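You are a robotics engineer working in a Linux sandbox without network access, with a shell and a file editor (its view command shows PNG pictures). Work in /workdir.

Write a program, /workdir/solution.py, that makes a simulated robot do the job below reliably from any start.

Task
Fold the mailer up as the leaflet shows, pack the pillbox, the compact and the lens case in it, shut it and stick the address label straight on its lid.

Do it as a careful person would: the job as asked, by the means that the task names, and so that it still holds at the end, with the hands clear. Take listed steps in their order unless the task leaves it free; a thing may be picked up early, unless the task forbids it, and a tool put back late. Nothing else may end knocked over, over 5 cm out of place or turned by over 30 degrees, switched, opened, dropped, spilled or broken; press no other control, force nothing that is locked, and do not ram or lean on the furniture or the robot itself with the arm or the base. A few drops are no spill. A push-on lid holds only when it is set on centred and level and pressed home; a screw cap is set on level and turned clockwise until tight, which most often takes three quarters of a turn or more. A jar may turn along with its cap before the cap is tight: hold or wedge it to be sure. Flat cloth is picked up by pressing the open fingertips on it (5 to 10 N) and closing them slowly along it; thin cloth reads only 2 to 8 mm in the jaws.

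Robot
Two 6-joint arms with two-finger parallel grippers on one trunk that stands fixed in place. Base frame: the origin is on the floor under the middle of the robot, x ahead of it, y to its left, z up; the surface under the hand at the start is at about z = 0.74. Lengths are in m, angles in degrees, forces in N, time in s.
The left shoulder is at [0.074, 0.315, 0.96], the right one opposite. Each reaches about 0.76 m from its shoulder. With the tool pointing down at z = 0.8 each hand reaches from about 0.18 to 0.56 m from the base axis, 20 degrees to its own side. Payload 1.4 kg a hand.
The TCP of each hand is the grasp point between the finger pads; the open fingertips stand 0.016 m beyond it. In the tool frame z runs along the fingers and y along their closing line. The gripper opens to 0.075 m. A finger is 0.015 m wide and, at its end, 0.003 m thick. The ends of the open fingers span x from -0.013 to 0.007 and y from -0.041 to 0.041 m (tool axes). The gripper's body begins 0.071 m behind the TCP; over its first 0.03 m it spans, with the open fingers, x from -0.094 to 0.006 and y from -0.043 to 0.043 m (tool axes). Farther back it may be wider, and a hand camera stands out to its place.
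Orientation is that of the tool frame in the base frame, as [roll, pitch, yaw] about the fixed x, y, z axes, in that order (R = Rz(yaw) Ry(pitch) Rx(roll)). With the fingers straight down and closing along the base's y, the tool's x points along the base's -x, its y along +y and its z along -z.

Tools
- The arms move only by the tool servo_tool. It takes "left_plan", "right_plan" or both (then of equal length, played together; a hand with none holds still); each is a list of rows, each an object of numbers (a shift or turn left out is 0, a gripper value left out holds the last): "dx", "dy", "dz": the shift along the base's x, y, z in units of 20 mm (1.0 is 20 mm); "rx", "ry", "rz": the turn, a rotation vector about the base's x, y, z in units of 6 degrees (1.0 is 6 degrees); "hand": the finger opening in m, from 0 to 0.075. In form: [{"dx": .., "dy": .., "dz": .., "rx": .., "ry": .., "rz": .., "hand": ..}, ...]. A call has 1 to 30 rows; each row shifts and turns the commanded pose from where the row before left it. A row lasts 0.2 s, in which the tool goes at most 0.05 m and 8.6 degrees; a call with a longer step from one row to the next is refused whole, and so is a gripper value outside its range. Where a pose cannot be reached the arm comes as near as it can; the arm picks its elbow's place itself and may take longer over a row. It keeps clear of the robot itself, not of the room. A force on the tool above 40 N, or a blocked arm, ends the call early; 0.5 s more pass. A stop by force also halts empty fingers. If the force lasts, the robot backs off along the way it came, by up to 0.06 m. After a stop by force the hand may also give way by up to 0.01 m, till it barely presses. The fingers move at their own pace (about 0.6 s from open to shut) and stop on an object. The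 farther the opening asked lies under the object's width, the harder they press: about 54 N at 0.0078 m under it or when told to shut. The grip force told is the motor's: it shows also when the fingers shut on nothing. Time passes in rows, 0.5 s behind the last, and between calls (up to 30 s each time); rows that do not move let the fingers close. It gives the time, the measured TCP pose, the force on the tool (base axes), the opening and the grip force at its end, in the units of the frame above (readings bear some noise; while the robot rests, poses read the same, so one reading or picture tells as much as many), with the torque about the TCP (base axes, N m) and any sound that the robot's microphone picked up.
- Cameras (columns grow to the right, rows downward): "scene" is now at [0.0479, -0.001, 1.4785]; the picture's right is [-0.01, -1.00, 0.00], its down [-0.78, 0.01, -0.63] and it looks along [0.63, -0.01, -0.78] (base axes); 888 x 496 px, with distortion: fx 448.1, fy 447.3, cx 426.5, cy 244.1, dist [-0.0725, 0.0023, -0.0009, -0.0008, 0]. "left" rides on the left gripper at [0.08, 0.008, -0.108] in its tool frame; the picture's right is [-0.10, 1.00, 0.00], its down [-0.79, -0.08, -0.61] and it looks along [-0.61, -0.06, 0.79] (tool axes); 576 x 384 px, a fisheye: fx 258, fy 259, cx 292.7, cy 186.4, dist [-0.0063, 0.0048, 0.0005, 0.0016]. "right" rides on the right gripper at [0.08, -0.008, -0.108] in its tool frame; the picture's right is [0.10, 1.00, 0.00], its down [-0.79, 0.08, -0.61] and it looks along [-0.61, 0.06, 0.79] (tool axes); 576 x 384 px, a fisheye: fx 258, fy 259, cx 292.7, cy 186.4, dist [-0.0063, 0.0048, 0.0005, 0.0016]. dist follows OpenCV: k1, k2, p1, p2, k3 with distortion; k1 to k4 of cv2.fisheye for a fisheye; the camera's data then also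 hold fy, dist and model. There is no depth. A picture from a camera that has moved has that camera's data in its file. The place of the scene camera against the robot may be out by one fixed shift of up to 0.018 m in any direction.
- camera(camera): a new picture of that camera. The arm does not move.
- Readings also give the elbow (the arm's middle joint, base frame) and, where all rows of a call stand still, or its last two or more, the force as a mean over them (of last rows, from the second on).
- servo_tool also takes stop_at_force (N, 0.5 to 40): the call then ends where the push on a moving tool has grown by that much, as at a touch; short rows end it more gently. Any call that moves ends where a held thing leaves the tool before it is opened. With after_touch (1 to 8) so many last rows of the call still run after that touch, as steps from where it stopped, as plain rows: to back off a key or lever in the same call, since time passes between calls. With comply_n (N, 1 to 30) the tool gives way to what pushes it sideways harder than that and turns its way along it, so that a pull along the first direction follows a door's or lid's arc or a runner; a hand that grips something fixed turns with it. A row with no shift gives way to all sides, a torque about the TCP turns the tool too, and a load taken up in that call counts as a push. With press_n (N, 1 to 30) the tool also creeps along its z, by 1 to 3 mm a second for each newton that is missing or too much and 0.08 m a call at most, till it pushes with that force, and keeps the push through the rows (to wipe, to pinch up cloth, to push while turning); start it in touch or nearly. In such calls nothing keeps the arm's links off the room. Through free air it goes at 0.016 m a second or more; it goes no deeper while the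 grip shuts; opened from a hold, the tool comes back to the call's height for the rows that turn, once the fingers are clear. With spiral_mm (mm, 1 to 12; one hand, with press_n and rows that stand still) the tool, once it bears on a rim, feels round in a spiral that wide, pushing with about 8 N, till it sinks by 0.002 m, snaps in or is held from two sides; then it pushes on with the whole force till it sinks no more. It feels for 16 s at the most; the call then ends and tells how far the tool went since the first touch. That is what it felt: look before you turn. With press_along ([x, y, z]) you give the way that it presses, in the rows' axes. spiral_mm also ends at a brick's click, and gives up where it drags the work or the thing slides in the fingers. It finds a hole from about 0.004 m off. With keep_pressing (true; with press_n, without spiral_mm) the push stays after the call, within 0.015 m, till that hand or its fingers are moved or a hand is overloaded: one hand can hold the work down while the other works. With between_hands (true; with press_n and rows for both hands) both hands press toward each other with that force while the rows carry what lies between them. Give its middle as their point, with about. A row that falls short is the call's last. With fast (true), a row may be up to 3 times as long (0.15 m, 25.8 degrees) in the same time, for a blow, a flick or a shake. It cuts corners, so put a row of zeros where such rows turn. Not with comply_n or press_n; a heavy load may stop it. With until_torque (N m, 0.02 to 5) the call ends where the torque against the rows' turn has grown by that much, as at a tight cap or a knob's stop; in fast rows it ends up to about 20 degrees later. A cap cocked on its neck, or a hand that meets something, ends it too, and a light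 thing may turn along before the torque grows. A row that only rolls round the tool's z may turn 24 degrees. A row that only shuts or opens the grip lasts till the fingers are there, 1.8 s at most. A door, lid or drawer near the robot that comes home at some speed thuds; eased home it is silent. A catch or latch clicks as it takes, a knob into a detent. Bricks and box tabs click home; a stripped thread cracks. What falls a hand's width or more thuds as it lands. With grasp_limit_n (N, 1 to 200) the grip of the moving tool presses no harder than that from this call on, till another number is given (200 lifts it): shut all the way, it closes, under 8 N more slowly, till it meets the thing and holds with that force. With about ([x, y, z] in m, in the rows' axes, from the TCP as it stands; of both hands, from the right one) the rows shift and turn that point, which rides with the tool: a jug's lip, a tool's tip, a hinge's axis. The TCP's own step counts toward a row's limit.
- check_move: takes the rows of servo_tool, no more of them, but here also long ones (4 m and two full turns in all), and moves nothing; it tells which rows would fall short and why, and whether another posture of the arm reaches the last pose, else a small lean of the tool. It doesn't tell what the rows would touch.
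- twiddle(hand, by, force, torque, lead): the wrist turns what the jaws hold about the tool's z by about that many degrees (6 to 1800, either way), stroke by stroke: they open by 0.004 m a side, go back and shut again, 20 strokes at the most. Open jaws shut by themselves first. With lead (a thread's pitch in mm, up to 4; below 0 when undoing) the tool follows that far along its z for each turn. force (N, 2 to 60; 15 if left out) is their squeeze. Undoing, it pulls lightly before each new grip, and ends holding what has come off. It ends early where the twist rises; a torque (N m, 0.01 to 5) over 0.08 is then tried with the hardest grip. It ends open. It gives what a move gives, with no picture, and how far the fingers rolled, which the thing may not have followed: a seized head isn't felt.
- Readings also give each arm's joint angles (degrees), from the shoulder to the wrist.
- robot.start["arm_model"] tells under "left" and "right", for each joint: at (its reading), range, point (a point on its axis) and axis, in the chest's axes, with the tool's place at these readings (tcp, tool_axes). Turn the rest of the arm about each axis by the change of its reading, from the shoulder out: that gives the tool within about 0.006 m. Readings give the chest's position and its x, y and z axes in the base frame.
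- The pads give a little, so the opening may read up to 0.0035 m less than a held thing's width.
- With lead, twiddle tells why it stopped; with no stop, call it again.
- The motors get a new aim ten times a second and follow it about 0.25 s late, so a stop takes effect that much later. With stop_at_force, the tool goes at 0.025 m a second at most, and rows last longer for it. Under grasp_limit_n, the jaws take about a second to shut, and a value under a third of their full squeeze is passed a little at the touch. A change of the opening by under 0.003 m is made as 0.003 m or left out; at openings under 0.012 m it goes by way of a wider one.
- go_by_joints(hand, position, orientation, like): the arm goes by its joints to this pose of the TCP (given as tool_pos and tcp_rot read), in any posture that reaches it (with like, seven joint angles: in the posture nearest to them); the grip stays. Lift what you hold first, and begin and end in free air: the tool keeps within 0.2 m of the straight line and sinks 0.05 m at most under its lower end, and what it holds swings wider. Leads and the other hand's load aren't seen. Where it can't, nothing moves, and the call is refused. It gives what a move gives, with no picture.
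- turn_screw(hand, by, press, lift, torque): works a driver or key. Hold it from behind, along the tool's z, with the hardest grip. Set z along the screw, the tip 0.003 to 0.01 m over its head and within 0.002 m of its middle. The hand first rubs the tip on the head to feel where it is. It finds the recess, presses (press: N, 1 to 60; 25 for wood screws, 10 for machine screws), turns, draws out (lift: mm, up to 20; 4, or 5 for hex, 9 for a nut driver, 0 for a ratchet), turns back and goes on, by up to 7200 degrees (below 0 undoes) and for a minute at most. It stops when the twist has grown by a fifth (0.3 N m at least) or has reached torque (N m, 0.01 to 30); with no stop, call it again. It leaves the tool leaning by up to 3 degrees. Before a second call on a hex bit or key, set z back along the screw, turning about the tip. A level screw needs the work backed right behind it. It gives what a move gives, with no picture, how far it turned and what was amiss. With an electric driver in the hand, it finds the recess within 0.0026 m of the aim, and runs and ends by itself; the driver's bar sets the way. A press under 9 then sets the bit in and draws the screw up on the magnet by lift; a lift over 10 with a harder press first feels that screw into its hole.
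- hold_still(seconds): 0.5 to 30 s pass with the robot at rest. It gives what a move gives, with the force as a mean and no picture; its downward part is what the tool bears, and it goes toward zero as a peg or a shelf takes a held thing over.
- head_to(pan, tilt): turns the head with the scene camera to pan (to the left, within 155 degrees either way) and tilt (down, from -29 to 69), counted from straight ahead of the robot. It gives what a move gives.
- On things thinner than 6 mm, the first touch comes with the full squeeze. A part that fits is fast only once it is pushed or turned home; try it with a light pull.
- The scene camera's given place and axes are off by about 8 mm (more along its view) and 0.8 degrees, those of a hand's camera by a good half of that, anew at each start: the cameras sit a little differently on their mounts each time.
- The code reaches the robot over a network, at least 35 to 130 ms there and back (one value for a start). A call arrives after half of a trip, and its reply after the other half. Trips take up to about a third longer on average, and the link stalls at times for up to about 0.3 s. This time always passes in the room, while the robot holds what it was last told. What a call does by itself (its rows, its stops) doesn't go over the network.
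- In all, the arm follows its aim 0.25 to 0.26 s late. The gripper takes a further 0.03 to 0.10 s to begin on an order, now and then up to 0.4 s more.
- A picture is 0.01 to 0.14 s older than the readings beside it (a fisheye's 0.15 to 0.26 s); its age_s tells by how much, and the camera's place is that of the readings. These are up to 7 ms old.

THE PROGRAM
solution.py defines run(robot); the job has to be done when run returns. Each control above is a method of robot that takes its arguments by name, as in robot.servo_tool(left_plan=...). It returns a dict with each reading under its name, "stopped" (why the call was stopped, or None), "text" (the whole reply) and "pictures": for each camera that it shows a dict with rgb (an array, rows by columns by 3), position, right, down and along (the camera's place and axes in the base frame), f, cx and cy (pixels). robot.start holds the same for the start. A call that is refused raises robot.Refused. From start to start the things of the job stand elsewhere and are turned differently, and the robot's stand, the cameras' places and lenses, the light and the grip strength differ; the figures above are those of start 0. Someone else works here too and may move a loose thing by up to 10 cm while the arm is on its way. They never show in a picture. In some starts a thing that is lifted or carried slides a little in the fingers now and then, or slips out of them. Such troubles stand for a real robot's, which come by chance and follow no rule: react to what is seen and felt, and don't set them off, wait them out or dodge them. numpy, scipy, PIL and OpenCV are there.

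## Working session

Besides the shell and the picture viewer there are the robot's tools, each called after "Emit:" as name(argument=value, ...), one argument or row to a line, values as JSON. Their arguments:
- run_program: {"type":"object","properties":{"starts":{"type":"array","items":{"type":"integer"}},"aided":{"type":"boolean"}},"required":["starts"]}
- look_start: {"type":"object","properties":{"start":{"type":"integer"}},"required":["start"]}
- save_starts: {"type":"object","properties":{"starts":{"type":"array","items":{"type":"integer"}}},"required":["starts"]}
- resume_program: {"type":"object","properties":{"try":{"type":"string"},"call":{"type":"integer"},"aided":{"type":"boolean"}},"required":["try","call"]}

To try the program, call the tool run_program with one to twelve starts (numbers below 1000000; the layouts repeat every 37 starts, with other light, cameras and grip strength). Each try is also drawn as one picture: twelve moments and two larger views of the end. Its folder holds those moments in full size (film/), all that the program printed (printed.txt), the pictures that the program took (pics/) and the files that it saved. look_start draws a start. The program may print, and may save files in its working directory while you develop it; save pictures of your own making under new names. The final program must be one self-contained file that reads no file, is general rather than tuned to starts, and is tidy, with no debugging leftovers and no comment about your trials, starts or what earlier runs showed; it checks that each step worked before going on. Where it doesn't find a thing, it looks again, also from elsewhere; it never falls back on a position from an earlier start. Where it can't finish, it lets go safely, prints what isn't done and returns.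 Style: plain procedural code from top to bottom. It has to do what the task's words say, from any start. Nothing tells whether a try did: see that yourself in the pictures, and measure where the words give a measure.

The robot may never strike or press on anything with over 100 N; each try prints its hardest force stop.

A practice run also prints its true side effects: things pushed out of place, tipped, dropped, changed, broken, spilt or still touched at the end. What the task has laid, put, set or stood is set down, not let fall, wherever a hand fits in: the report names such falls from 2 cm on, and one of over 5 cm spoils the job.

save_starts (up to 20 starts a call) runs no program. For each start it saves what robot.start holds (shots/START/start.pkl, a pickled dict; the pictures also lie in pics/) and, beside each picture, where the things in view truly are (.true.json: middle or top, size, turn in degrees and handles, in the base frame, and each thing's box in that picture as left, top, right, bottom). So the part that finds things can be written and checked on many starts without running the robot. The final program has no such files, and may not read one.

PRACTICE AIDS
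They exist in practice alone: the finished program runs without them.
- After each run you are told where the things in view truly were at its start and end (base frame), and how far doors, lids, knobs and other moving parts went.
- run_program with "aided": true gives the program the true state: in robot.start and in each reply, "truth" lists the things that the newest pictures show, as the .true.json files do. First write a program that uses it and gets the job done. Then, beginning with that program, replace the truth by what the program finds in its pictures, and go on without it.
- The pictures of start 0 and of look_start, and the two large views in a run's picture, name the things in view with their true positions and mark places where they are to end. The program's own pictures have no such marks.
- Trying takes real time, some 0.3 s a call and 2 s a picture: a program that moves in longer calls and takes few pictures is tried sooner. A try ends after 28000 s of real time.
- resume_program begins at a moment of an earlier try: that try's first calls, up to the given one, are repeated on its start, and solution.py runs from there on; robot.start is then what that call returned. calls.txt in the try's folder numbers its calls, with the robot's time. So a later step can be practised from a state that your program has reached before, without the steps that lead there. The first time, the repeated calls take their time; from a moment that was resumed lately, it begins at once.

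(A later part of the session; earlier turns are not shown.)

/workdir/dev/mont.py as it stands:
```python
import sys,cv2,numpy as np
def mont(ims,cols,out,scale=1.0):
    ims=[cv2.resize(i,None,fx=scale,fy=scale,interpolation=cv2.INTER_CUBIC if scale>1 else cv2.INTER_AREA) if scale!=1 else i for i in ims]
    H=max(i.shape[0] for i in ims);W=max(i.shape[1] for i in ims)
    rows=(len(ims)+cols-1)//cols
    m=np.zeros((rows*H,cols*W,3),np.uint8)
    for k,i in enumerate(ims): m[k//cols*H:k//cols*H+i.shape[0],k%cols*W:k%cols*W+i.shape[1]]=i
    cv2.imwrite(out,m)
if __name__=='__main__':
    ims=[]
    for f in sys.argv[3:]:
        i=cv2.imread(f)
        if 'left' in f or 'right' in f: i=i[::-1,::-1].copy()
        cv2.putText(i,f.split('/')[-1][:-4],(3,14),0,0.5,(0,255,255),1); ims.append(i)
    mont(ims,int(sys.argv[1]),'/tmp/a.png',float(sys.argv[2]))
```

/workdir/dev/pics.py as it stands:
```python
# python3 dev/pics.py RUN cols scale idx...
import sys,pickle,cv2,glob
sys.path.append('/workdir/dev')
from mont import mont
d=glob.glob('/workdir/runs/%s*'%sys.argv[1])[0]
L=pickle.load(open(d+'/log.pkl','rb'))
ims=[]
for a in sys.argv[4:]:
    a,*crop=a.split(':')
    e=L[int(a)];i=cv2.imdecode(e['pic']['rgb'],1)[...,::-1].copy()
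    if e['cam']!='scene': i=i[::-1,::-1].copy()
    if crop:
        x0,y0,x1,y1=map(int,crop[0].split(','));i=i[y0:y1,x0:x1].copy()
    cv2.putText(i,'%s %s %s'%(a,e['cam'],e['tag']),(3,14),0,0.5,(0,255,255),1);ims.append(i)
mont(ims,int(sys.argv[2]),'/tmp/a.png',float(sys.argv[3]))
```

View /tmp/a.png

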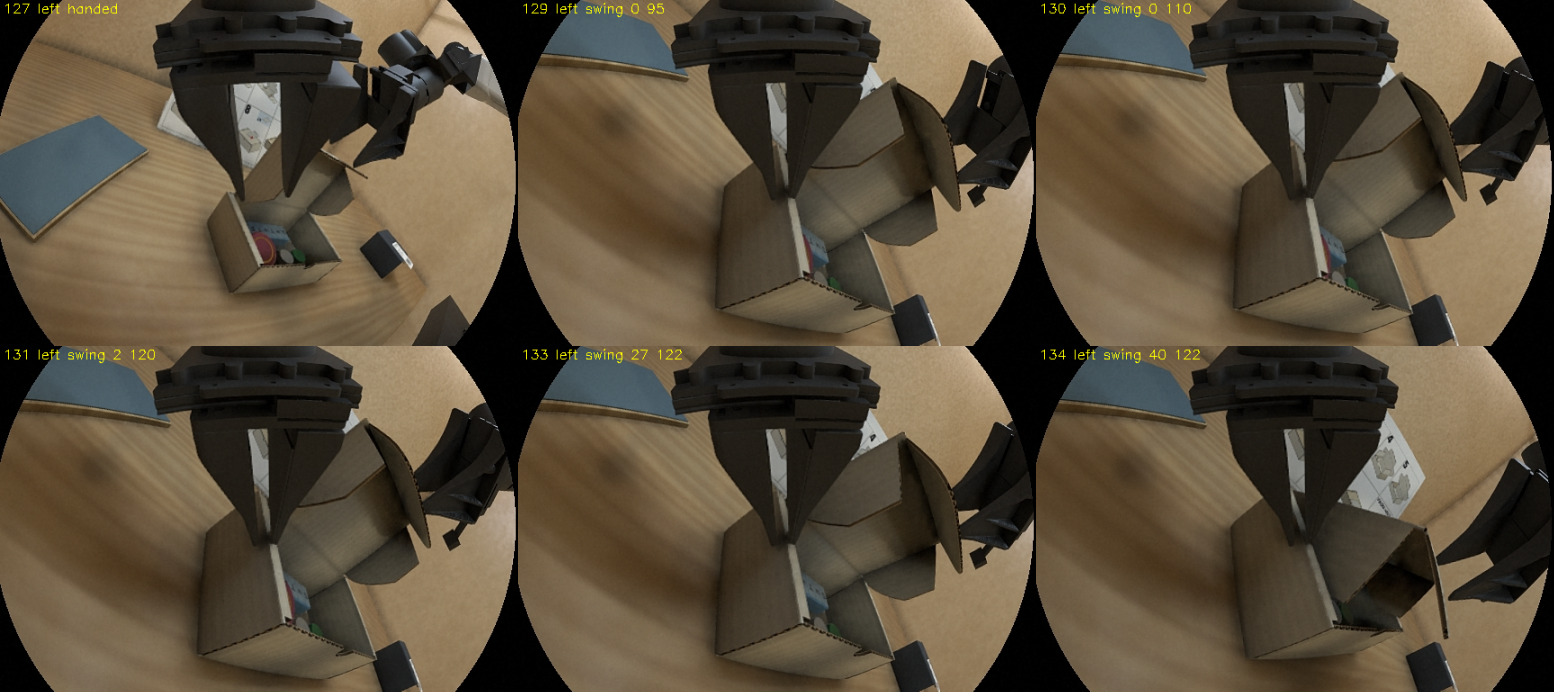

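```bash
cd /workdir && python3 dev/pics.py 091_start131 3 0.9 85 86 87 && cp /tmp/a.png /tmp/b.png; sed -n '483,497p' runs/091_start131/calls.txt | tr '\n' ';'; echo; echo == 125; sed -n '/locking the right/,$p' runs/091_start125/log.txt | cut -c1-175 | head -48
```

```text
483 830.4 s servo_tool;484 831.5 s servo_tool;485 837.3 s servo_tool;486 837.4 s camera;487 839.8 s servo_tool;488 840.8 s servo_tool;489 840.8 s camera;490 842.2 s servo_tool;491 843.1 s servo_tool;492 844.3 s servo_tool;493 850.3 s servo_tool;494 853.4 s servo_tool;495 856.0 s servo_tool;496 856.1 s camera;497 857.1 s camera;
== 125
342/616 ===== locking the right side wall 03:26:07
348/625 clamped an ear 0.0022 49.8
350/629   pic 64 scene  | lbe=90 back=90 box 411 7 0 tilt 0
350/629 look 64 q 0.48/0.48 err [0.1 0. ] 1
356/640 shut to 0.0019 50.0
356/640 clamped a flap 0.0019 50.0
358/646 SAID right hand out of reach, approached as far as the arm can: row 1 (row 1: the arm can't take that pose from this posture; short by 0.0 m and 3.0 degrees)
365/661 SAID stopped in row 30 (right hand): the held thing left the tool; the commanded pose is now the measured one
368/664   pic 65 right  | box 411 31 -3 tilt 0
368/664 >> 65 astride right at [  24.5 -124.8   13. ] off [ -6.5 -40.3  -8. ] rot [-6.7  0.5 -5.4] Fz 17.8 g 0.0144 3.5 [0.0, -0.1, 105.3]
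370/666 >> 66 creased right at [  23.1 -125.9    8.7] off [ -9.9 -41.4  -4.3] rot [-8.   0.9 -4.9] Fz 30.9 g 0.0146 3.8 [-0.0, -0.8, 106.5]
373/670 SAID stopped in row 1 (right hand): the held thing left the tool; the commanded pose is now the measured one
375/673 narrow 0.0099 0.0101 2.9
378/677   pic 67 right  | box 413 29 -1 tilt 0
378/677 >> 67 press 14 right at [  34.1 -125.5    9.8] off [ -6.9 -40.7  -1.2] rot [-9.4  0.5 -4.2] Fz 30.7 g 0.011 8.3 [-0.0, -0.7, 111.6]
380/679 >> 68 press 20 right at [  33.1 -127.1    6.7] off [ -7.9 -41.6  -4.3] rot [-10.6   0.3  -4.2] Fz 32.7 g 0.0113 9.0 [-0.0, -0.8, 113.4]
381/682 SAID stopped in row 8 (right hand): the force on the tool passed its limit at 42 N (the readings are from after the stop); the commanded pose is now the measured one
383/683 >> 69 press 24 right at [  37.4 -128.9   13.5] off [ 0.3 -0.6  0.5] rot [-0.2 -0.1 -0. ] Fz 3.8 g 0.0103 5.0 [-0.0, -0.0, 108.2]
386/688 SAID stopped in row 2 (right hand): the held thing left the tool; the commanded pose is now the measured one
388/692 narrow 0.0099 0.0096 3.7
391/695 >> 70 press 14 right at [  36.5 -125.2   11.9] off [ -4.5 -40.4   0.9] rot [-9.7 -0.5 -4.8] Fz 29.4 g 0.0103 6.7 [-0.0, -0.7, 111.1]
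393/698 >> 71 press 20 right at [  34.3 -126.4    7.5] off [ -6.7 -41.   -3.5] rot [-10.   -0.1  -4.5] Fz 33.2 g 0.0103 7.3 [-0.0, -0.8, 111.7]
394/700 SAID stopped in row 5 (right hand): the held thing left the tool; the commanded pose is now the measured one
396/702 SAID stopped in row 5 (right hand): the force on the tool passed its limit at 41 N (the readings are from after the stop); the commanded pose is now the measured one
398/704 >> 72 press 24 right at [  38.4 -128.4   14.1] off [ 0.2 -0.9  0.8] rot [-0.3 -0.1 -0. ] Fz 4.5 g 0.0096 4.3 [-0.0, -0.0, 107.0]
401/710 SAID stopped in row 1 (right hand): the held thing left the tool; the commanded pose is now the measured one
403/712 narrow 0.0099 0.0098 3.9
406/716   pic 73 right  | box 411 31 -1 tilt 0
406/716 >> 73 press 14 right at [  36.8 -124.5   11.8] off [ -4.2 -39.7   0.8] rot [-9.4 -0.4 -4.8] Fz 30.1 g 0.0106 8.2 [-0.0, -0.7, 111.3]
408/718 >> 74 press 20 right at [  34.6 -125.7    7.8] off [ -6.4 -40.3  -3.2] rot [-9.9 -0.2 -4.4] Fz 31.3 g 0.0106 7.2 [-0.0, -0.8, 112.1]
409/721 SAID stopped in row 8 (right hand): the force on the tool passed its limit at 40 N (the readings are from after the stop); the commanded pose is now the measured one
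411/722 >> 75 press 24 right at [  38.7 -127.6   14. ] off [ 0.3 -0.5  0.4] rot [-0.1 -0.   0. ] Fz 4.1 g 0.0098 3.9 [-0.0, -0.0, 107.2]
414/728 SAID stopped in row 1 (right hand): the held thing left the tool; the commanded pose is now the measured one
416/730 narrow 0.0099 0.0101 3.8
419/734 >> 76 press 14 right at [  37.2 -124.7    9.4] off [ -3.8 -39.9  -1.6] rot [-8.8 -0.  -4.8] Fz 28.7 g 0.011 9.1 [0.1, -0.7, 111.1]
421/737 >> 77 press 20 right at [  35.5 -125.9    4.9] off [ -5.5 -40.5  -6.1] rot [-9.4  0.3 -4.4] Fz 30.0 g 0.011 8.4 [-0.0, -0.8, 112.0]
423/740 >> 78 press 24 right at [  34.3 -125.5    4.9] off [ -6.7 -40.7  -6.1] rot [-6.8  0.5 -3.9] Fz 38.2 g 0.0106 6.9 [-0.0, -1.0, 107.7]
426/744 narrow 0.0099 0.0101 2.8
429/748 >> 79 press 14 right at [  38.1 -123.9    9. ] off [ -2.9 -39.1  -2. ] rot [-8.1 -0.3 -4.7] Fz 28.7 g 0.0108 6.5 [-0.0, -0.7, 110.0]
431/751 >> 80 press 20 right at [  36.9 -125.6    5. ] off [ -4.1 -40.2  -6. ] rot [-9.4 -0.2 -4.5] Fz 30.9 g 0.0108 6.7 [-0.0, -0.8, 111.7]
433/754   pic 81 right  | box 409 32 -1 tilt 0
433/754 >> 81 press 24 right at [  35.4 -125.     5.1] off [ -5.6 -40.2  -5.9] rot [-7.   0.3 -3.9] Fz 38.3 g 0.0108 5.6 [-0.0, -1.0, 108.1]
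436/759 SAID stopped in row 4 (right hand): the held thing left the tool; the commanded pose is now the measured one
438/761 narrow 0.0099 0.0094 1.4
441/765 >> 82 press 14 right at [  38.7 -125.2    9.7] off [ -2.3 -40.4  -1.3] rot [-8.1 -0.4 -5.1] Fz 29.9 g 0.0098 4.3 [-0.0, -0.7, 107.4]
443/768 >> 83 press 20 right at [  37.6 -126.9    5.9] off [ -3.4 -41.5  -5.1] rot [-9.5 -0.4 -4.9] Fz 30.1 g 0.0098 4.4 [-0.0, -0.8, 109.2]
445/770 >> 84 press 24 right at [  35.7 -126.1    5.4] off [ -5.3 -41.3  -5.6] rot [-7.1  0.3 -4.3] Fz 38.0 g 0.0101 5.3 [-0.0, -1.0, 105.7]
449/776 >> 85 press 23 right at [  36.  -120.6    5.1] off [ -5.  -36.1  -5.9] rot [-5.   0.8 -4.2] Fz 37.3 g 0.0223 3.7 [0.0, -1.0, 103.3]
```

View /tmp/b.png

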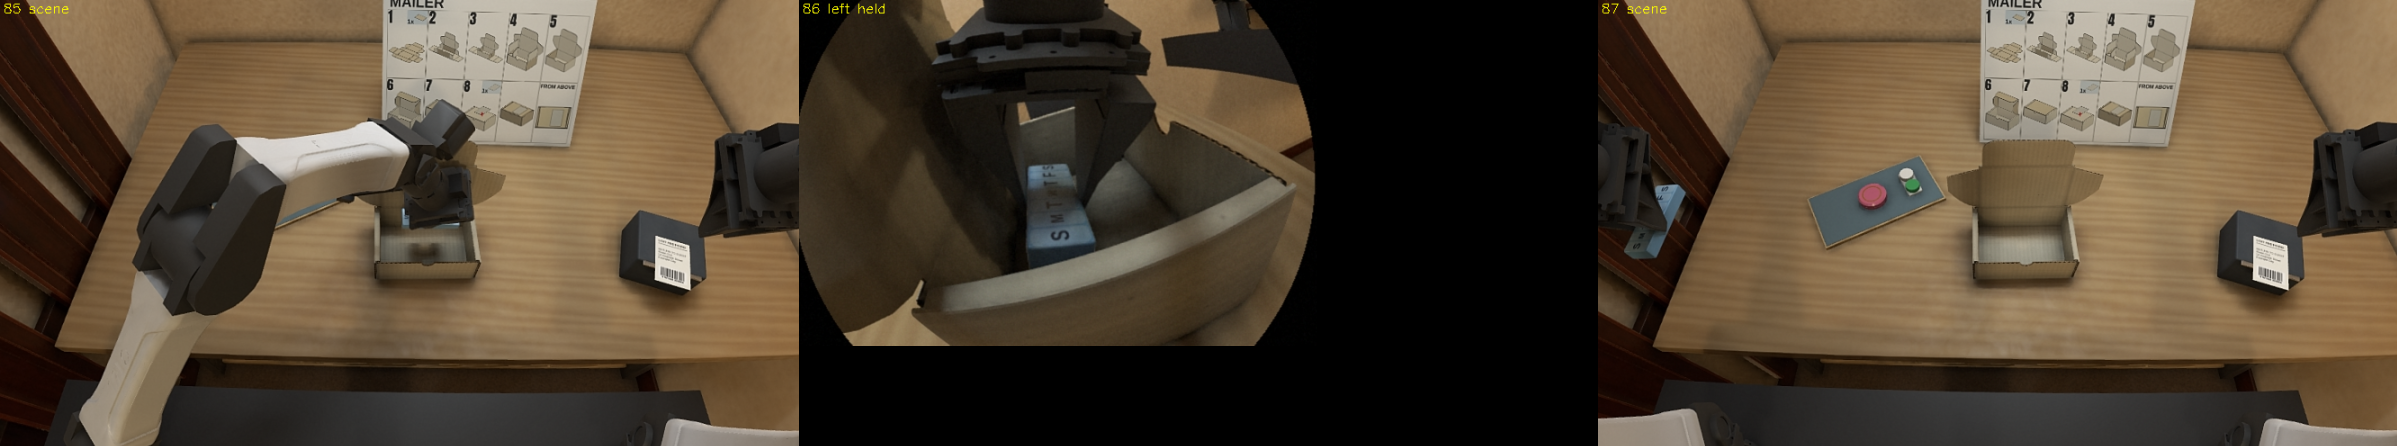

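```bash
cd /workdir && for s in 119 135 127 136 125; do echo == $s; grep -E "=====|TROUBLE|SAID stopped" runs/091_start$s/log.txt | grep -v "held thing" | awk '/=====/{h=$0;next}{if(h){print h;h=""}print}' | cut -c1-110 | head -24; done
```

```text
== 119
414/726 ===== locking the left side wall 03:29:39
456/799 SAID stopped in row 6 (left hand): the force on the tool passed its limit at 42 N (the readings are fr
459/802 SAID stopped in row 9 (left hand): the force on the tool passed its limit at 46 N (the readings are fr
468/815 SAID stopped in row 5 (left hand): the force on the tool passed its limit at 40 N (the readings are fr
471/818 SAID stopped in row 6 (left hand): the force on the tool passed its limit at 46 N (the readings are fr
474/821 SAID stopped in row 7 (left hand): the force on the tool passed its limit at 46 N (the readings are fr
481/830 SAID stopped in row 5 (left hand): the force on the tool passed its limit at 40 N (the readings are fr
484/834 SAID stopped in row 7 (left hand): the force on the tool passed its limit at 40 N (the readings are fr
489/839 SAID stopped in row 5 (left hand): the force on the tool passed its limit at 43 N (the readings are fr
500/853 SAID stopped in row 6 (left hand): the force on the tool passed its limit at 43 N (the readings are fr
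503/856 SAID stopped in row 8 (left hand): the force on the tool passed its limit at 42 N (the readings are fr
510/864 SAID stopped in row 5 (left hand): the force on the tool passed its limit at 43 N (the readings are fr
513/868 SAID stopped in row 7 (left hand): the force on the tool passed its limit at 44 N (the readings are fr
516/871 SAID stopped in row 6 (left hand): the force on the tool passed its limit at 47 N (the readings are fr
535/898 SAID stopped in row 6 (left hand): the force on the tool passed its limit at 40 N (the readings are fr
538/901 SAID stopped in row 9 (left hand): the force on the tool passed its limit at 49 N (the readings are fr
543/907 SAID stopped in row 5 (left hand): the force on the tool passed its limit at 40 N (the readings are fr
546/911 SAID stopped in row 10 (left hand): the force on the tool passed its limit at 43 N (the readings are f
== 135
75/136 ===== raising the back wall 03:14:55
84/150 SAID stopped in row 1 (left hand): the force on the tool passed its limit at 40 N (the readings are fro
112/210 SAID stopped in row 2 (left hand): the force on the tool passed its limit at 40 N (the readings are fr
478/846 ===== packing the pillbox 03:33:36
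512/900 SAID stopped in row 10 (left hand): the force on the tool passed its limit at 40 N (the readings are f
514/901 TROUBLE the pillbox was moved
536/928 TROUBLE the pillbox was moved
558/957 TROUBLE the pillbox was moved
579/985 TROUBLE the pillbox was moved
601/1014 TROUBLE the pillbox was moved
== 127
77/136 ===== raising the back wall 03:14:33
96/175 SAID stopped in row 3 (left hand): the force on the tool passed its limit at 40 N (the readings are fro
== 136
65/114 ===== raising the back wall 03:13:45
98/183 SAID stopped in row 4 (left hand): the force on the tool passed its limit at 40 N (the readings are fro
161/302 TROUBLE the front wall has slipped from the fingers
== 125
342/616 ===== locking the right side wall 03:26:07
381/682 SAID stopped in row 8 (right hand): the force on the tool passed its limit at 42 N (the readings are f
396/702 SAID stopped in row 5 (right hand): the force on the tool passed its limit at 41 N (the readings are f
409/721 SAID stopped in row 8 (right hand): the force on the tool passed its limit at 40 N (the readings are f
450/778 SAID stopped in row 7 (right hand): the force on the tool passed its limit at 41 N (the readings are f
463/799 ===== locking the left side wall 03:32:56
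482/832 TROUBLE the side wall was missed
502/862 TROUBLE the side wall was missed
522/893 TROUBLE the side wall was missed
543/925 TROUBLE the side wall was missed
564/957 TROUBLE the side wall was missed
```

```bash
cd /workdir && cat src/card.py; sed -n '/locking the right/,/locking the left/p' runs/091_start125/log.txt | tail -7 | cut -c1-175;  sed -n '/locking the left/,/packing/p' runs/091_start119/log.txt | grep -v "passed its limit" | cut -c1-165 | awk 'NR<=16 || /look|click|left left/'
```

```text
def make_creases(step=0.004):
    """Points along the creases: the panel that turns about them, their place and the way into that panel."""
    names, pts, ways = [], [], []
    for name, (parent, point, out, outline) in PANELS.items():
        ends = np.array([p for p in outline if abs(np.subtract(p, point) @ out) < 1e-6])
        if parent:
            n = int(np.linalg.norm(ends[-1] - ends[0]) / step)
            for t in (np.arange(n) + 0.5) / n:
                names.append(name), pts.append([*(ends[0] + t * (ends[-1] - ends[0])), 0]), ways.append([*out, 0])
    return np.array(names), np.array(pts), np.array(ways, float)


def make_chart():
    """The flat blank, a pixel to the millimetre, with the number of the panel in each pixel."""
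    chart = np.full((512, 512), 255, np.uint8)
    for k, panel in enumerate(PANELS.values()):
        cv2.fillPoly(chart, [np.round(np.array(panel[3])[:, ::-1] * 1000 + (255, 150)).astype(np.int32)], k)
    return chart


NAMES = list(PANELS)
CREASE_PANEL, CREASE, CREASE_IN = make_creases()
EDGE = np.r_[RIM, CREASE]
EDGE_OUT = np.r_[RIM_OUT, -CREASE_IN]
EDGE_PANEL = np.array([NAMES.index(n) for n in [*RIM_PANEL, *CREASE_PANEL]])
EDGE_PARENT = np.array([NAMES.index(n) for n in [*RIM_PANEL, *(PANELS[n][0] for n in CREASE_PANEL)]])
CHART = make_chart()
ARM_BLOCKS = ((1, (-0.05, -0.055, -0.03), (0.05, 0.055, 0.3)), (2, (-0.11, -0.05, -0.04), (-0.01, 0.05, 0.28)),
              (3, (-0.095, -0.04, -0.035), (0.035, 0.04, 0.108)), (6, (-0.096, -0.05, -0.17), (0.008, 0.05, -0.06)),
              (6, (0, -0.022, -0.128), (0.1, 0.022, -0.093)), (6, (-0.06, -0.055, -0.06), (0.008, 0.055, -0.02)),
              (6, (-0.03, -0.045, -0.02), (0.008, 0.045, TIP)))


def card_edges(angles, eye):
    """The folded card's edges that show from eye, in the mailer's axes: their places, their directions,
    how far each shows as a dark cut rather than as a step, and their panels."""
    F = np.array(list(panel_frames(angles).values()))
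    R = F[EDGE_PANEL, :3, :3]
    P = np.einsum('nij,nj->ni', R, EDGE) + F[EDGE_PANEL, :3, 3]
    out, face, other = np.einsum('nij,nj->ni', R, EDGE_OUT), R[:, :, 2], F[EDGE_PARENT, :3, 2]
    view = eye - P
    view /= np.linalg.norm(view, axis=1, keepdims=True)
    crease = EDGE_PANEL != EDGE_PARENT
    cut = np.clip((out * view).sum(1) / 0.4, 0, 1) * ~crease * (P[:, 2] > 0.004)
    middle = (face + other) / 2
    P = P + middle * (np.sign((middle * view).sum(1)) * (1 - cut) * CARD / 2)[:, None]
    seen = ~crease | ((face * other).sum(1) < 0.85)
    for k, T in enumerate(F):
        a, b = (P + view * 0.004 - T[:3, 3]) @ T[:3, :3], (eye - T[:3, 3]) @ T[:3, :3]
        hit = a[:, :2] + (b[:2] - a[:, :2]) * (a[:, 2] / (a[:, 2] - b[2] + 1e-9))[:, None]
        i, j = np.clip(hit * 1000 + (150.5, 255.5), 0, 511).astype(int).T
        seen &= (a[:, 2] * b[2] > 0) | (CHART[i, j] != k) | (EDGE_PANEL == k) | (EDGE_PARENT == k)
    return P[seen], np.cross(out, face)[seen], cut[seen], EDGE_PANEL[seen]


def arms_in(pic, C):
    """Mask of the pixels that the arms may cover."""
    mask = np.zeros(pic['rgb'].shape[:2], np.uint8)
    for hand in SIDE:
        L = links(hand, joints(hand))
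        for k, low, high in ARM_BLOCKS:
            uv = project(pic, C, apply(L[k], list(itertools.product(*zip(low, high)))))
            cv2.fillConvexPoly(mask, cv2.convexHull(np.round(uv).astype(np.int32)), 1)
    return cv2.dilate(mask, np.ones((7, 7), np.uint8))


def edge_maps(pic, hidden):
    """For eight directions, how much each pixel looks like a step and like a dark line; 0 is no evidence."""
    level = cv2.GaussianBlur(np.log(pic['rgb'].astype(np.float32) + 10), (0, 0), 0.8)
    gy, gx = np.gradient(level, axis=(0, 1))
    grey = level.mean(2)
    xx, yy, xy = (cv2.Sobel(grey, -1, i, j, ksize=3) / 4 for i, j in ((2, 0), (0, 2), (1, 1)))
    maps = np.zeros((2, 8) + grey.shape, np.float32)
    for k in range(8):
        c, s = math.cos(k * math.pi / 8), math.sin(k * math.pi / 8)
        across, along = c * gx + s * gy, c * gy - s * gx
        step = np.maximum(np.abs(across).max(2) - 0.7 * np.abs(along).max(2), 0)
        line = np.maximum(c * c * xx + 2 * c * s * xy + s * s * yy, 0)
        maps[:, k] = step / (step + 0.06) - 0.22, line / (line + 0.05) - 0.15
    return maps * (hidden == 0)


def evidence(pic, maps, X, edges, shifts=np.zeros((1, 3))):
    """How well each edge is borne out, with the mailer at X in the camera's axes and moved by each of the shifts."""
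    P, along, cut, _ = edges
    at = lens(pic, apply(X, P))
    d = lens(pic, apply(X, P + along * 0.004)) - at
    length = np.linalg.norm(d, axis=1)
    # Edges that fall on each other in the picture share their evidence.
    pairs = cKDTree(at).query_pairs(3.0, output_type='ndarray').T
    near = np.exp(-((at[pairs[0]] - at[pairs[1]]) ** 2).sum(1) / 2.9)
    crowd = length + sum(np.bincount(a, near * length[b], len(at)) for a, b in (pairs, pairs[::-1]))
    way = np.round(np.arctan2(d[:, 0], -d[:, 1]) * 8 / math.pi).astype(int) % 8
    height, width = maps.shape[2:]
    uv = np.clip(lens(pic, apply(X, P + shifts[:, None])), 0, (width - 1, height - 1)).astype(np.float32)
    uv[..., 1] += way * height
    step, line = (sample(m.reshape(-1, width), uv) for m in maps)
    return (cut * line + (1 - cut) * step) * length / np.maximum(crowd, 3.0)


def place_card(pic, C, maps, B, edges, reach, step, turns):
    """The best pose on a grid around B."""
    line = np.arange(-reach, reach + step / 2, step)
    shifts = np.array([(x, y, 0) for x in line for y in line])
    scores = np.array([evidence(pic, maps, inv(C) @ B @ planar(0, 0, a), edges, shifts).sum(1) for a in turns])
    i, j = np.unravel_index(scores.argmax(), scores.shape)
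    return B @ planar(0, 0, turns[i]) @ frame(None, shifts[j])


def search_card(pic, C, maps, B, angles, reach, turn):
    """The mailer's rough pose, far and wide around B."""
    wide = np.array([[cv2.blur(cv2.dilate(m, np.ones((5, 5))), (3, 3)) for m in kind] for kind in maps])
    edges = [e[::4] for e in card_edges(angles, apply(inv(B), C[:3, 3]))]
    return place_card(pic, C, wide, B, edges, reach, 0.008, np.arange(-turn, turn + 1, 4))


def fit_card(pic, C, maps, B, guess, free):
    """The mailer's pose near B and its free angles, each within its range. Also gives how well they fit (0 to 1)."""
    angles = dict(guess)

    def edges():
        return card_edges(angles, apply(inv(B), C[:3, 3]))

    def scan(name, values):
        scores = []
        for angles[name] in values:
            scores.append(evidence(pic, maps, inv(C) @ B, edges()).sum() - 0.02 * abs(angles[name] - guess.get(name, 0)))
        angles[name] = float(values[np.argmax(scores)])

    B = place_card(pic, C, maps, B, [e[::2] for e in edges()], 0.016, 0.002, np.arange(-7, 7.1, 1))
    for size in (1, 1, 0.5, 0.2) if len(free) > 1 else (1, 0.5, 0.2):
        for name in sorted(free, key=NAMES.index):
            low, high = free[name]
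            near = np.clip(angles.get(name, 0) + size * np.arange(-5, 5.1), low, high)
            scan(name, np.arange(low, high + 1, 1.5) if size == 1 else near)
        B = place_card(pic, C, maps, B, edges(), 0.004 * size, 0.001 * size, np.arange(-3, 4) * 0.5 * size)
    found = evidence(pic, maps, inv(C) @ B, edges())[0]
    return B, angles, found.sum() / (np.count_nonzero(found) + 40) / 0.33
450/778 SAID stopped in row 7 (right hand): the force on the tool passed its limit at 41 N (the readings are from after the stop); the commanded pose is now the measured one
452/780 >> 86 press 26 right at [  41.5 -123.    11. ] off [ 0.5 -0.9  0.6] rot [-0.2 -0.2 -0.2] Fz 2.9 g 0.0218 0.3 [-0.0, -0.0, 102.4]
456/787   pic 87 right  | box 404 26 -3 tilt 0
456/787 >> 87 left right at [ 14.8 -94.9  92.7] off [ -6.2 -10.4 -11.3] rot [-1.5  0.8 -1.4] Fz -5.4 g 0.0451 0.1 [30.9, 2.1, 73.1]
462/796   pic 88 scene  | ri=66 lfe=92 lbe=91 box 405 31 -4 tilt 0
462/796 look 88 q 0.42/0.42 err [0.5 0. ] 1 ro=90() back=74() lid=0()
463/799 ===== locking the left side wall 03:32:56
414/726 ===== locking the left side wall 03:29:39
423/739   pic 73 scene  | box 413 72 3 tilt 0
423/739 look 73 q 0.35/0.35 err [-1.7  2. ] -2
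427/748 shut to 0.0022 50.8
427/748 clamped a flap 0.0022 50.8
429/753 SAID left hand out of reach, approached as far as the arm can: row 1 (row 1: the arm can't take that pose from this posture; short by 0.0 m and 3.0 degrees)
436/768 SAID stopped in row 30 (left hand): the held thing left the tool; the commanded pose is now the measured one
438/771 SAID stopped in row 5 (left hand): the held thing left the tool; the commanded pose is now the measured one
441/773   pic 74 left  | box 413 74 3 tilt 0
441/773 >> 74 astride left at [32.7 86.9 21.5] off [1.7 2.4 0.5] rot [-0.4 -1.3  1.2] Fz 12.8 g 0.0122 2.7 [90.4, 52.3, 122.6]
442/776 SAID heard: click, click
443/776   pic 75 left  | box 415 73 2 tilt 0
443/776 >> 75 creased left at [36.8 85.1 16.6] off [3.8 0.6 3.6] rot [ 0.2 -1.5 -0.1] Fz 27.5 g 0.0144 1.2 [90.4, 90.1, 90.0]
446/785 narrow 0.0099 0.0104 0.3
448/788 narrow 0.0096 0.013 0.1
450/791 SAID stopped in row 3 (left hand): the held thing left the tool; the commanded pose is now the measured one
552/918 >> 96 left left at [ 9.4 89.  90.6] off [-11.6   4.5 -13.4] rot [-0.1  2.4 -0.2] Fz -5.3 g 0.045 0.1 [89.6, 89.5, 89.8]
558/926 look 97 q 0.43/0.43 err [-0.2  0.6] -1 lo=88(90) back=90() lid=-1(-0)
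```

```bash
cd /workdir; ls; wc -l src/*.py; cat src/shut.py
```

```text
__pycache__
dev
pics
runs
shots
solution.py
src
src_080
src_083
src_086
start0
   53 src/cam.py
  140 src/card.py
  152 src/dbg.py
  521 src/erect.py
   72 src/flat.py
    5 src/head.py
  144 src/kin.py
  145 src/label.py
  143 src/look.py
   78 src/main.py
   78 src/model.py
  284 src/motion.py
  135 src/pack.py
  130 src/shut.py
  102 src/things.py
   27 src/tips.py
 2209 total


def on_tuck(tuck=8, force=0, twist=0, lid=0):
    """The hand on the upright tuck flap, pressing the mailer down through the lid and twisting the flap."""
    F = panel('tuck', back=90, lid=lid, tuck=tuck)
    T = F @ inv(panel('tuck', back=90)) @ pose((0.0565, 0.03, 0.2015), 90, 40, 0, PADS)
    push = np.array((3 * twist, 0, -force))
    return T, None, np.r_[push, np.cross(apply(F, (0.229, 0.03, 0)) - apply(T, (0, 0, -TIP)), push) - (0, twist, 0)]


def take_tuck(hand):
    """Grip the tuck flap from the side, and hold the lid upright by it."""
    T = on_tuck(max(S['angles'].get('tuck', 0), 3), lid=S['angles']['lid'])[0]
    approach(hand, [(moved(T, -0.03, 0.15, 0.02), 0.06), moved(T, 0, 0.07, 0.015)])
    play(hand, [T])
    settle(hand, tries=2)
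    play(hand, [(None, 0.012)], rest=2)
    clamp(hand, 'the tuck flap')
    play(hand, [on_tuck(force=5), on_tuck(force=10)])
    S['angles'].update(lid=0, tuck=0)
    with contextlib.suppress(Failed):
        look()


def drop_tuck(hand):
    relax(hand, 0.03)
    T = local(hand)
    play(hand, [moved(T, 0, 0.07, 0.015), moved(T, -0.05, 0.2, 0)], 0.15)


def on_wing(wing, heading, pitch, room, force=0.0, off=0.0015):
    """One fingertip on the lid's wing, and the other behind the lid with some room."""
    F = panel('wing', back=90, wing=wing)
    P = apply(F, (0.1915, 0.117, -off))
    gap = 0.058 + room - P[0]
    return pose(P, heading, pitch, 0, (-0.002, -gap / 2, 0)), gap, F[:3, 2] * force


def fold_wing(hand):
    """Bend the lid's wing in and pinch it against the lid, while the other hand holds the lid by the tuck flap."""
    name, other = hand + ' wing', OTHER[hand]
    put_back()
    take_tuck(other)
    T, gap, _ = on_wing(0, 110, 36, 0.06, off=0.018)
    approach(hand, [(moved(T, -0.03, 0.07, 0.07), gap), moved(T, 0, 0.03, 0.03), T])
    DEV['show'] = [name, 'lid', 'tuck']  #dev
    for row in ((5, 110, 38, 0.04, 1.5), (30, 105, 44, 0.026, 2.5), (60, 98, 50, 0.018, 3), (90, 90, 56, 0.013, 3),
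                (112, 90, 56, 0.007, 3), (132, 90, 56, 0.003, 2), (148, 90, 56, 0, 1), (161, 90, 56, 0, 0)):
        key = on_wing(*row)
        brace = None, None, key[2] * (-0.45, 0.8, 0) + (0, 0, -12)
        move(0.06, **{hand: in_base(hand, key, S['box']), other: in_base(other, brace, S['box'])})
        make_up(hand, 0.5)
        tell('wing %d' % row[0], hand, 'scene')  #dev
    stay(hand, 8)
    tell('pinched', hand, 'scene')  #dev
    DEV['show'] = None  #dev
    unload(hand)
    T = on_wing(75, 95, 52, 0.018, off=0.008)[0]
    play(hand, [on_wing(140, 90, 56, 0.006), on_wing(110, 90, 56, 0.01), (T, 0.055), moved(T, -0.02, 0.06, 0.05)], 0.08)
    drop_tuck(other)
    park('left', 'right')
    look({name: 87}, {name: (-10, 125), 'lid': (-15, 15), 'tuck': (-20, 20)})
    if S['angles'][name] < 81:
        raise Failed('a wing does not stay in')


def over_tuck(lid, tuck, along, push=NO_PUSH, lift=0.0):
    """One fingertip on the tuck flap, along from its crease, and the other behind the lid."""
    F, G = panel('tuck', back=90, lid=lid, tuck=tuck), panel('lid', back=90, lid=lid)
    P, O = apply(F, (0.229 + along, 0.018, -0.0015 - lift)), apply(G, (0.229, 0.018, -0.0015 - 0.006 * (tuck < 100)))
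    roll = math.radians(max(0, lid - 35))
    line = np.array((math.cos(roll), 0, math.sin(roll)))
    T, gap = span(P, P + line * ((O - P) @ G[:3, 2] / (line @ G[:3, 2])), 90, 38)
    return T, 0.034 if lid > 5 else gap, push


def on_lid(lid, roll, gap, force):
    """The rear fingertip on the lid, near its front edge."""
    Q, a = apply(panel('lid', back=90, lid=lid), (0.197, 0.018, -0.0015)), math.radians(roll)
    return (*span(Q - gap * np.array((math.cos(a), 0, math.sin(a))), Q, 90, 38), (0, 0, -force))


def hold_edge(hand):
    """Hold the mailer down by the outer edge of a side wall, with one fingertip on its top and one against its face."""
    T = pose((0, 0.0837, LID_TOP), 180, 12, 50, (0.002, -0.0045, 0))
    approach(hand, [(moved(T, -0.03, 0.06, 0.06), 0.009), moved(T, 0, 0.016, 0.005)])
    play(hand, [(moved(T, 0, -0.001, 0.003), None, (0, -0.5, 0)), (T, None, (0, -1, -6)), (None, None, (0, -2, -14))], 0.03)


def leave_edge(hand):
    unload(hand)
    T = local(hand)
    play(hand, [moved(T, 0, 0.012, 0.006), moved(T, -0.03, 0.09, 0.06)], 0.1)


def shut(hand='right'):
    """One hand twists the tuck flap forward, then holds the mailer. The other takes the flap over, keeps it bent
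    while it swings the lid down until the flap is behind the front wall, and presses the lid home."""
    other = OTHER[hand]
    if S['angles']['lid'] < 20:
        put_back()
    take_tuck(other)
    strain(other, [on_tuck(tuck, 6, twist) for tuck, twist in ((16, 0.15), (30, 0.17), (45, 0.14), (62, 0.12), (78, 0.12))], gain=0.5)
    peek('twisted')  #dev
    T, gap, _ = over_tuck(0, 78, 0.047, lift=0.012)
    approach(hand, [(moved(T, -0.03, 0.12, 0.02), gap), moved(T, 0, 0.02, 0.015), T])
    play(hand, [over_tuck(0, 80, 0.047, (0.35, 0, -2))], 0.03, 2)
    relax(other, 0.025)
    play(other, [local(other) @ frame(None, (0, 0, -0.06)), pose((-0.06, 0.16, 0.16), 160, 20, 35)], 0.12)
    DEV['show'] = ['lid', 'tuck', 'left wing']  #dev
    tell('handed', hand, other)  #dev
    hold_edge(other)
    tell('edge', other)  #dev
    swing = ((0, 95, 0.044, (0, 0, -2.5)), (0, 110, 0.04, (0.5, 0, -3.3)), (2, 120, 0.036, (-0.5, 0, -4)),
             (14, 122, 0.034, (-1.8, 0, -6)), (27, 122, 0.034, (-1, 0, -6)), (40, 122, 0.034, (0, 0, -5)),
             (52, 122, 0.034, (0, 0, -4)), (62, 122, 0.032, (0, 0, -3.5)), (69, 122, 0.03, (0, 0, -3.5)))
    for row in swing:
        strain(hand, [over_tuck(*row)], 0.05, 0.4)
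        tell('swing %d %d' % row[:2], hand, other)  #dev
    for row in ((72, 20, 0.036, 4), (75, 6, 0.042, 5), (81, 0, 0.055, 7), (88, 0, 0.06, 10)):
        strain(hand, [on_lid(*row)], 0.05, 0.3)
        tell('in %d' % row[0], hand, other)  #dev
    leave_edge(other)
    play(hand, [on_lid(90, 0, 0.06, 20)], 0.05, 4)
    DEV['show'] = None  #dev
    lift_off(hand)
    park('left', 'right')
    look({'lid': 90, 'tuck': 90, 'left wing': 90, 'right wing': 90}, {'lid': (-15, 93), 'tuck': (-20, 100)})
    if S['angles']['lid'] < 86:
        raise Failed('the lid does not stay shut')
```

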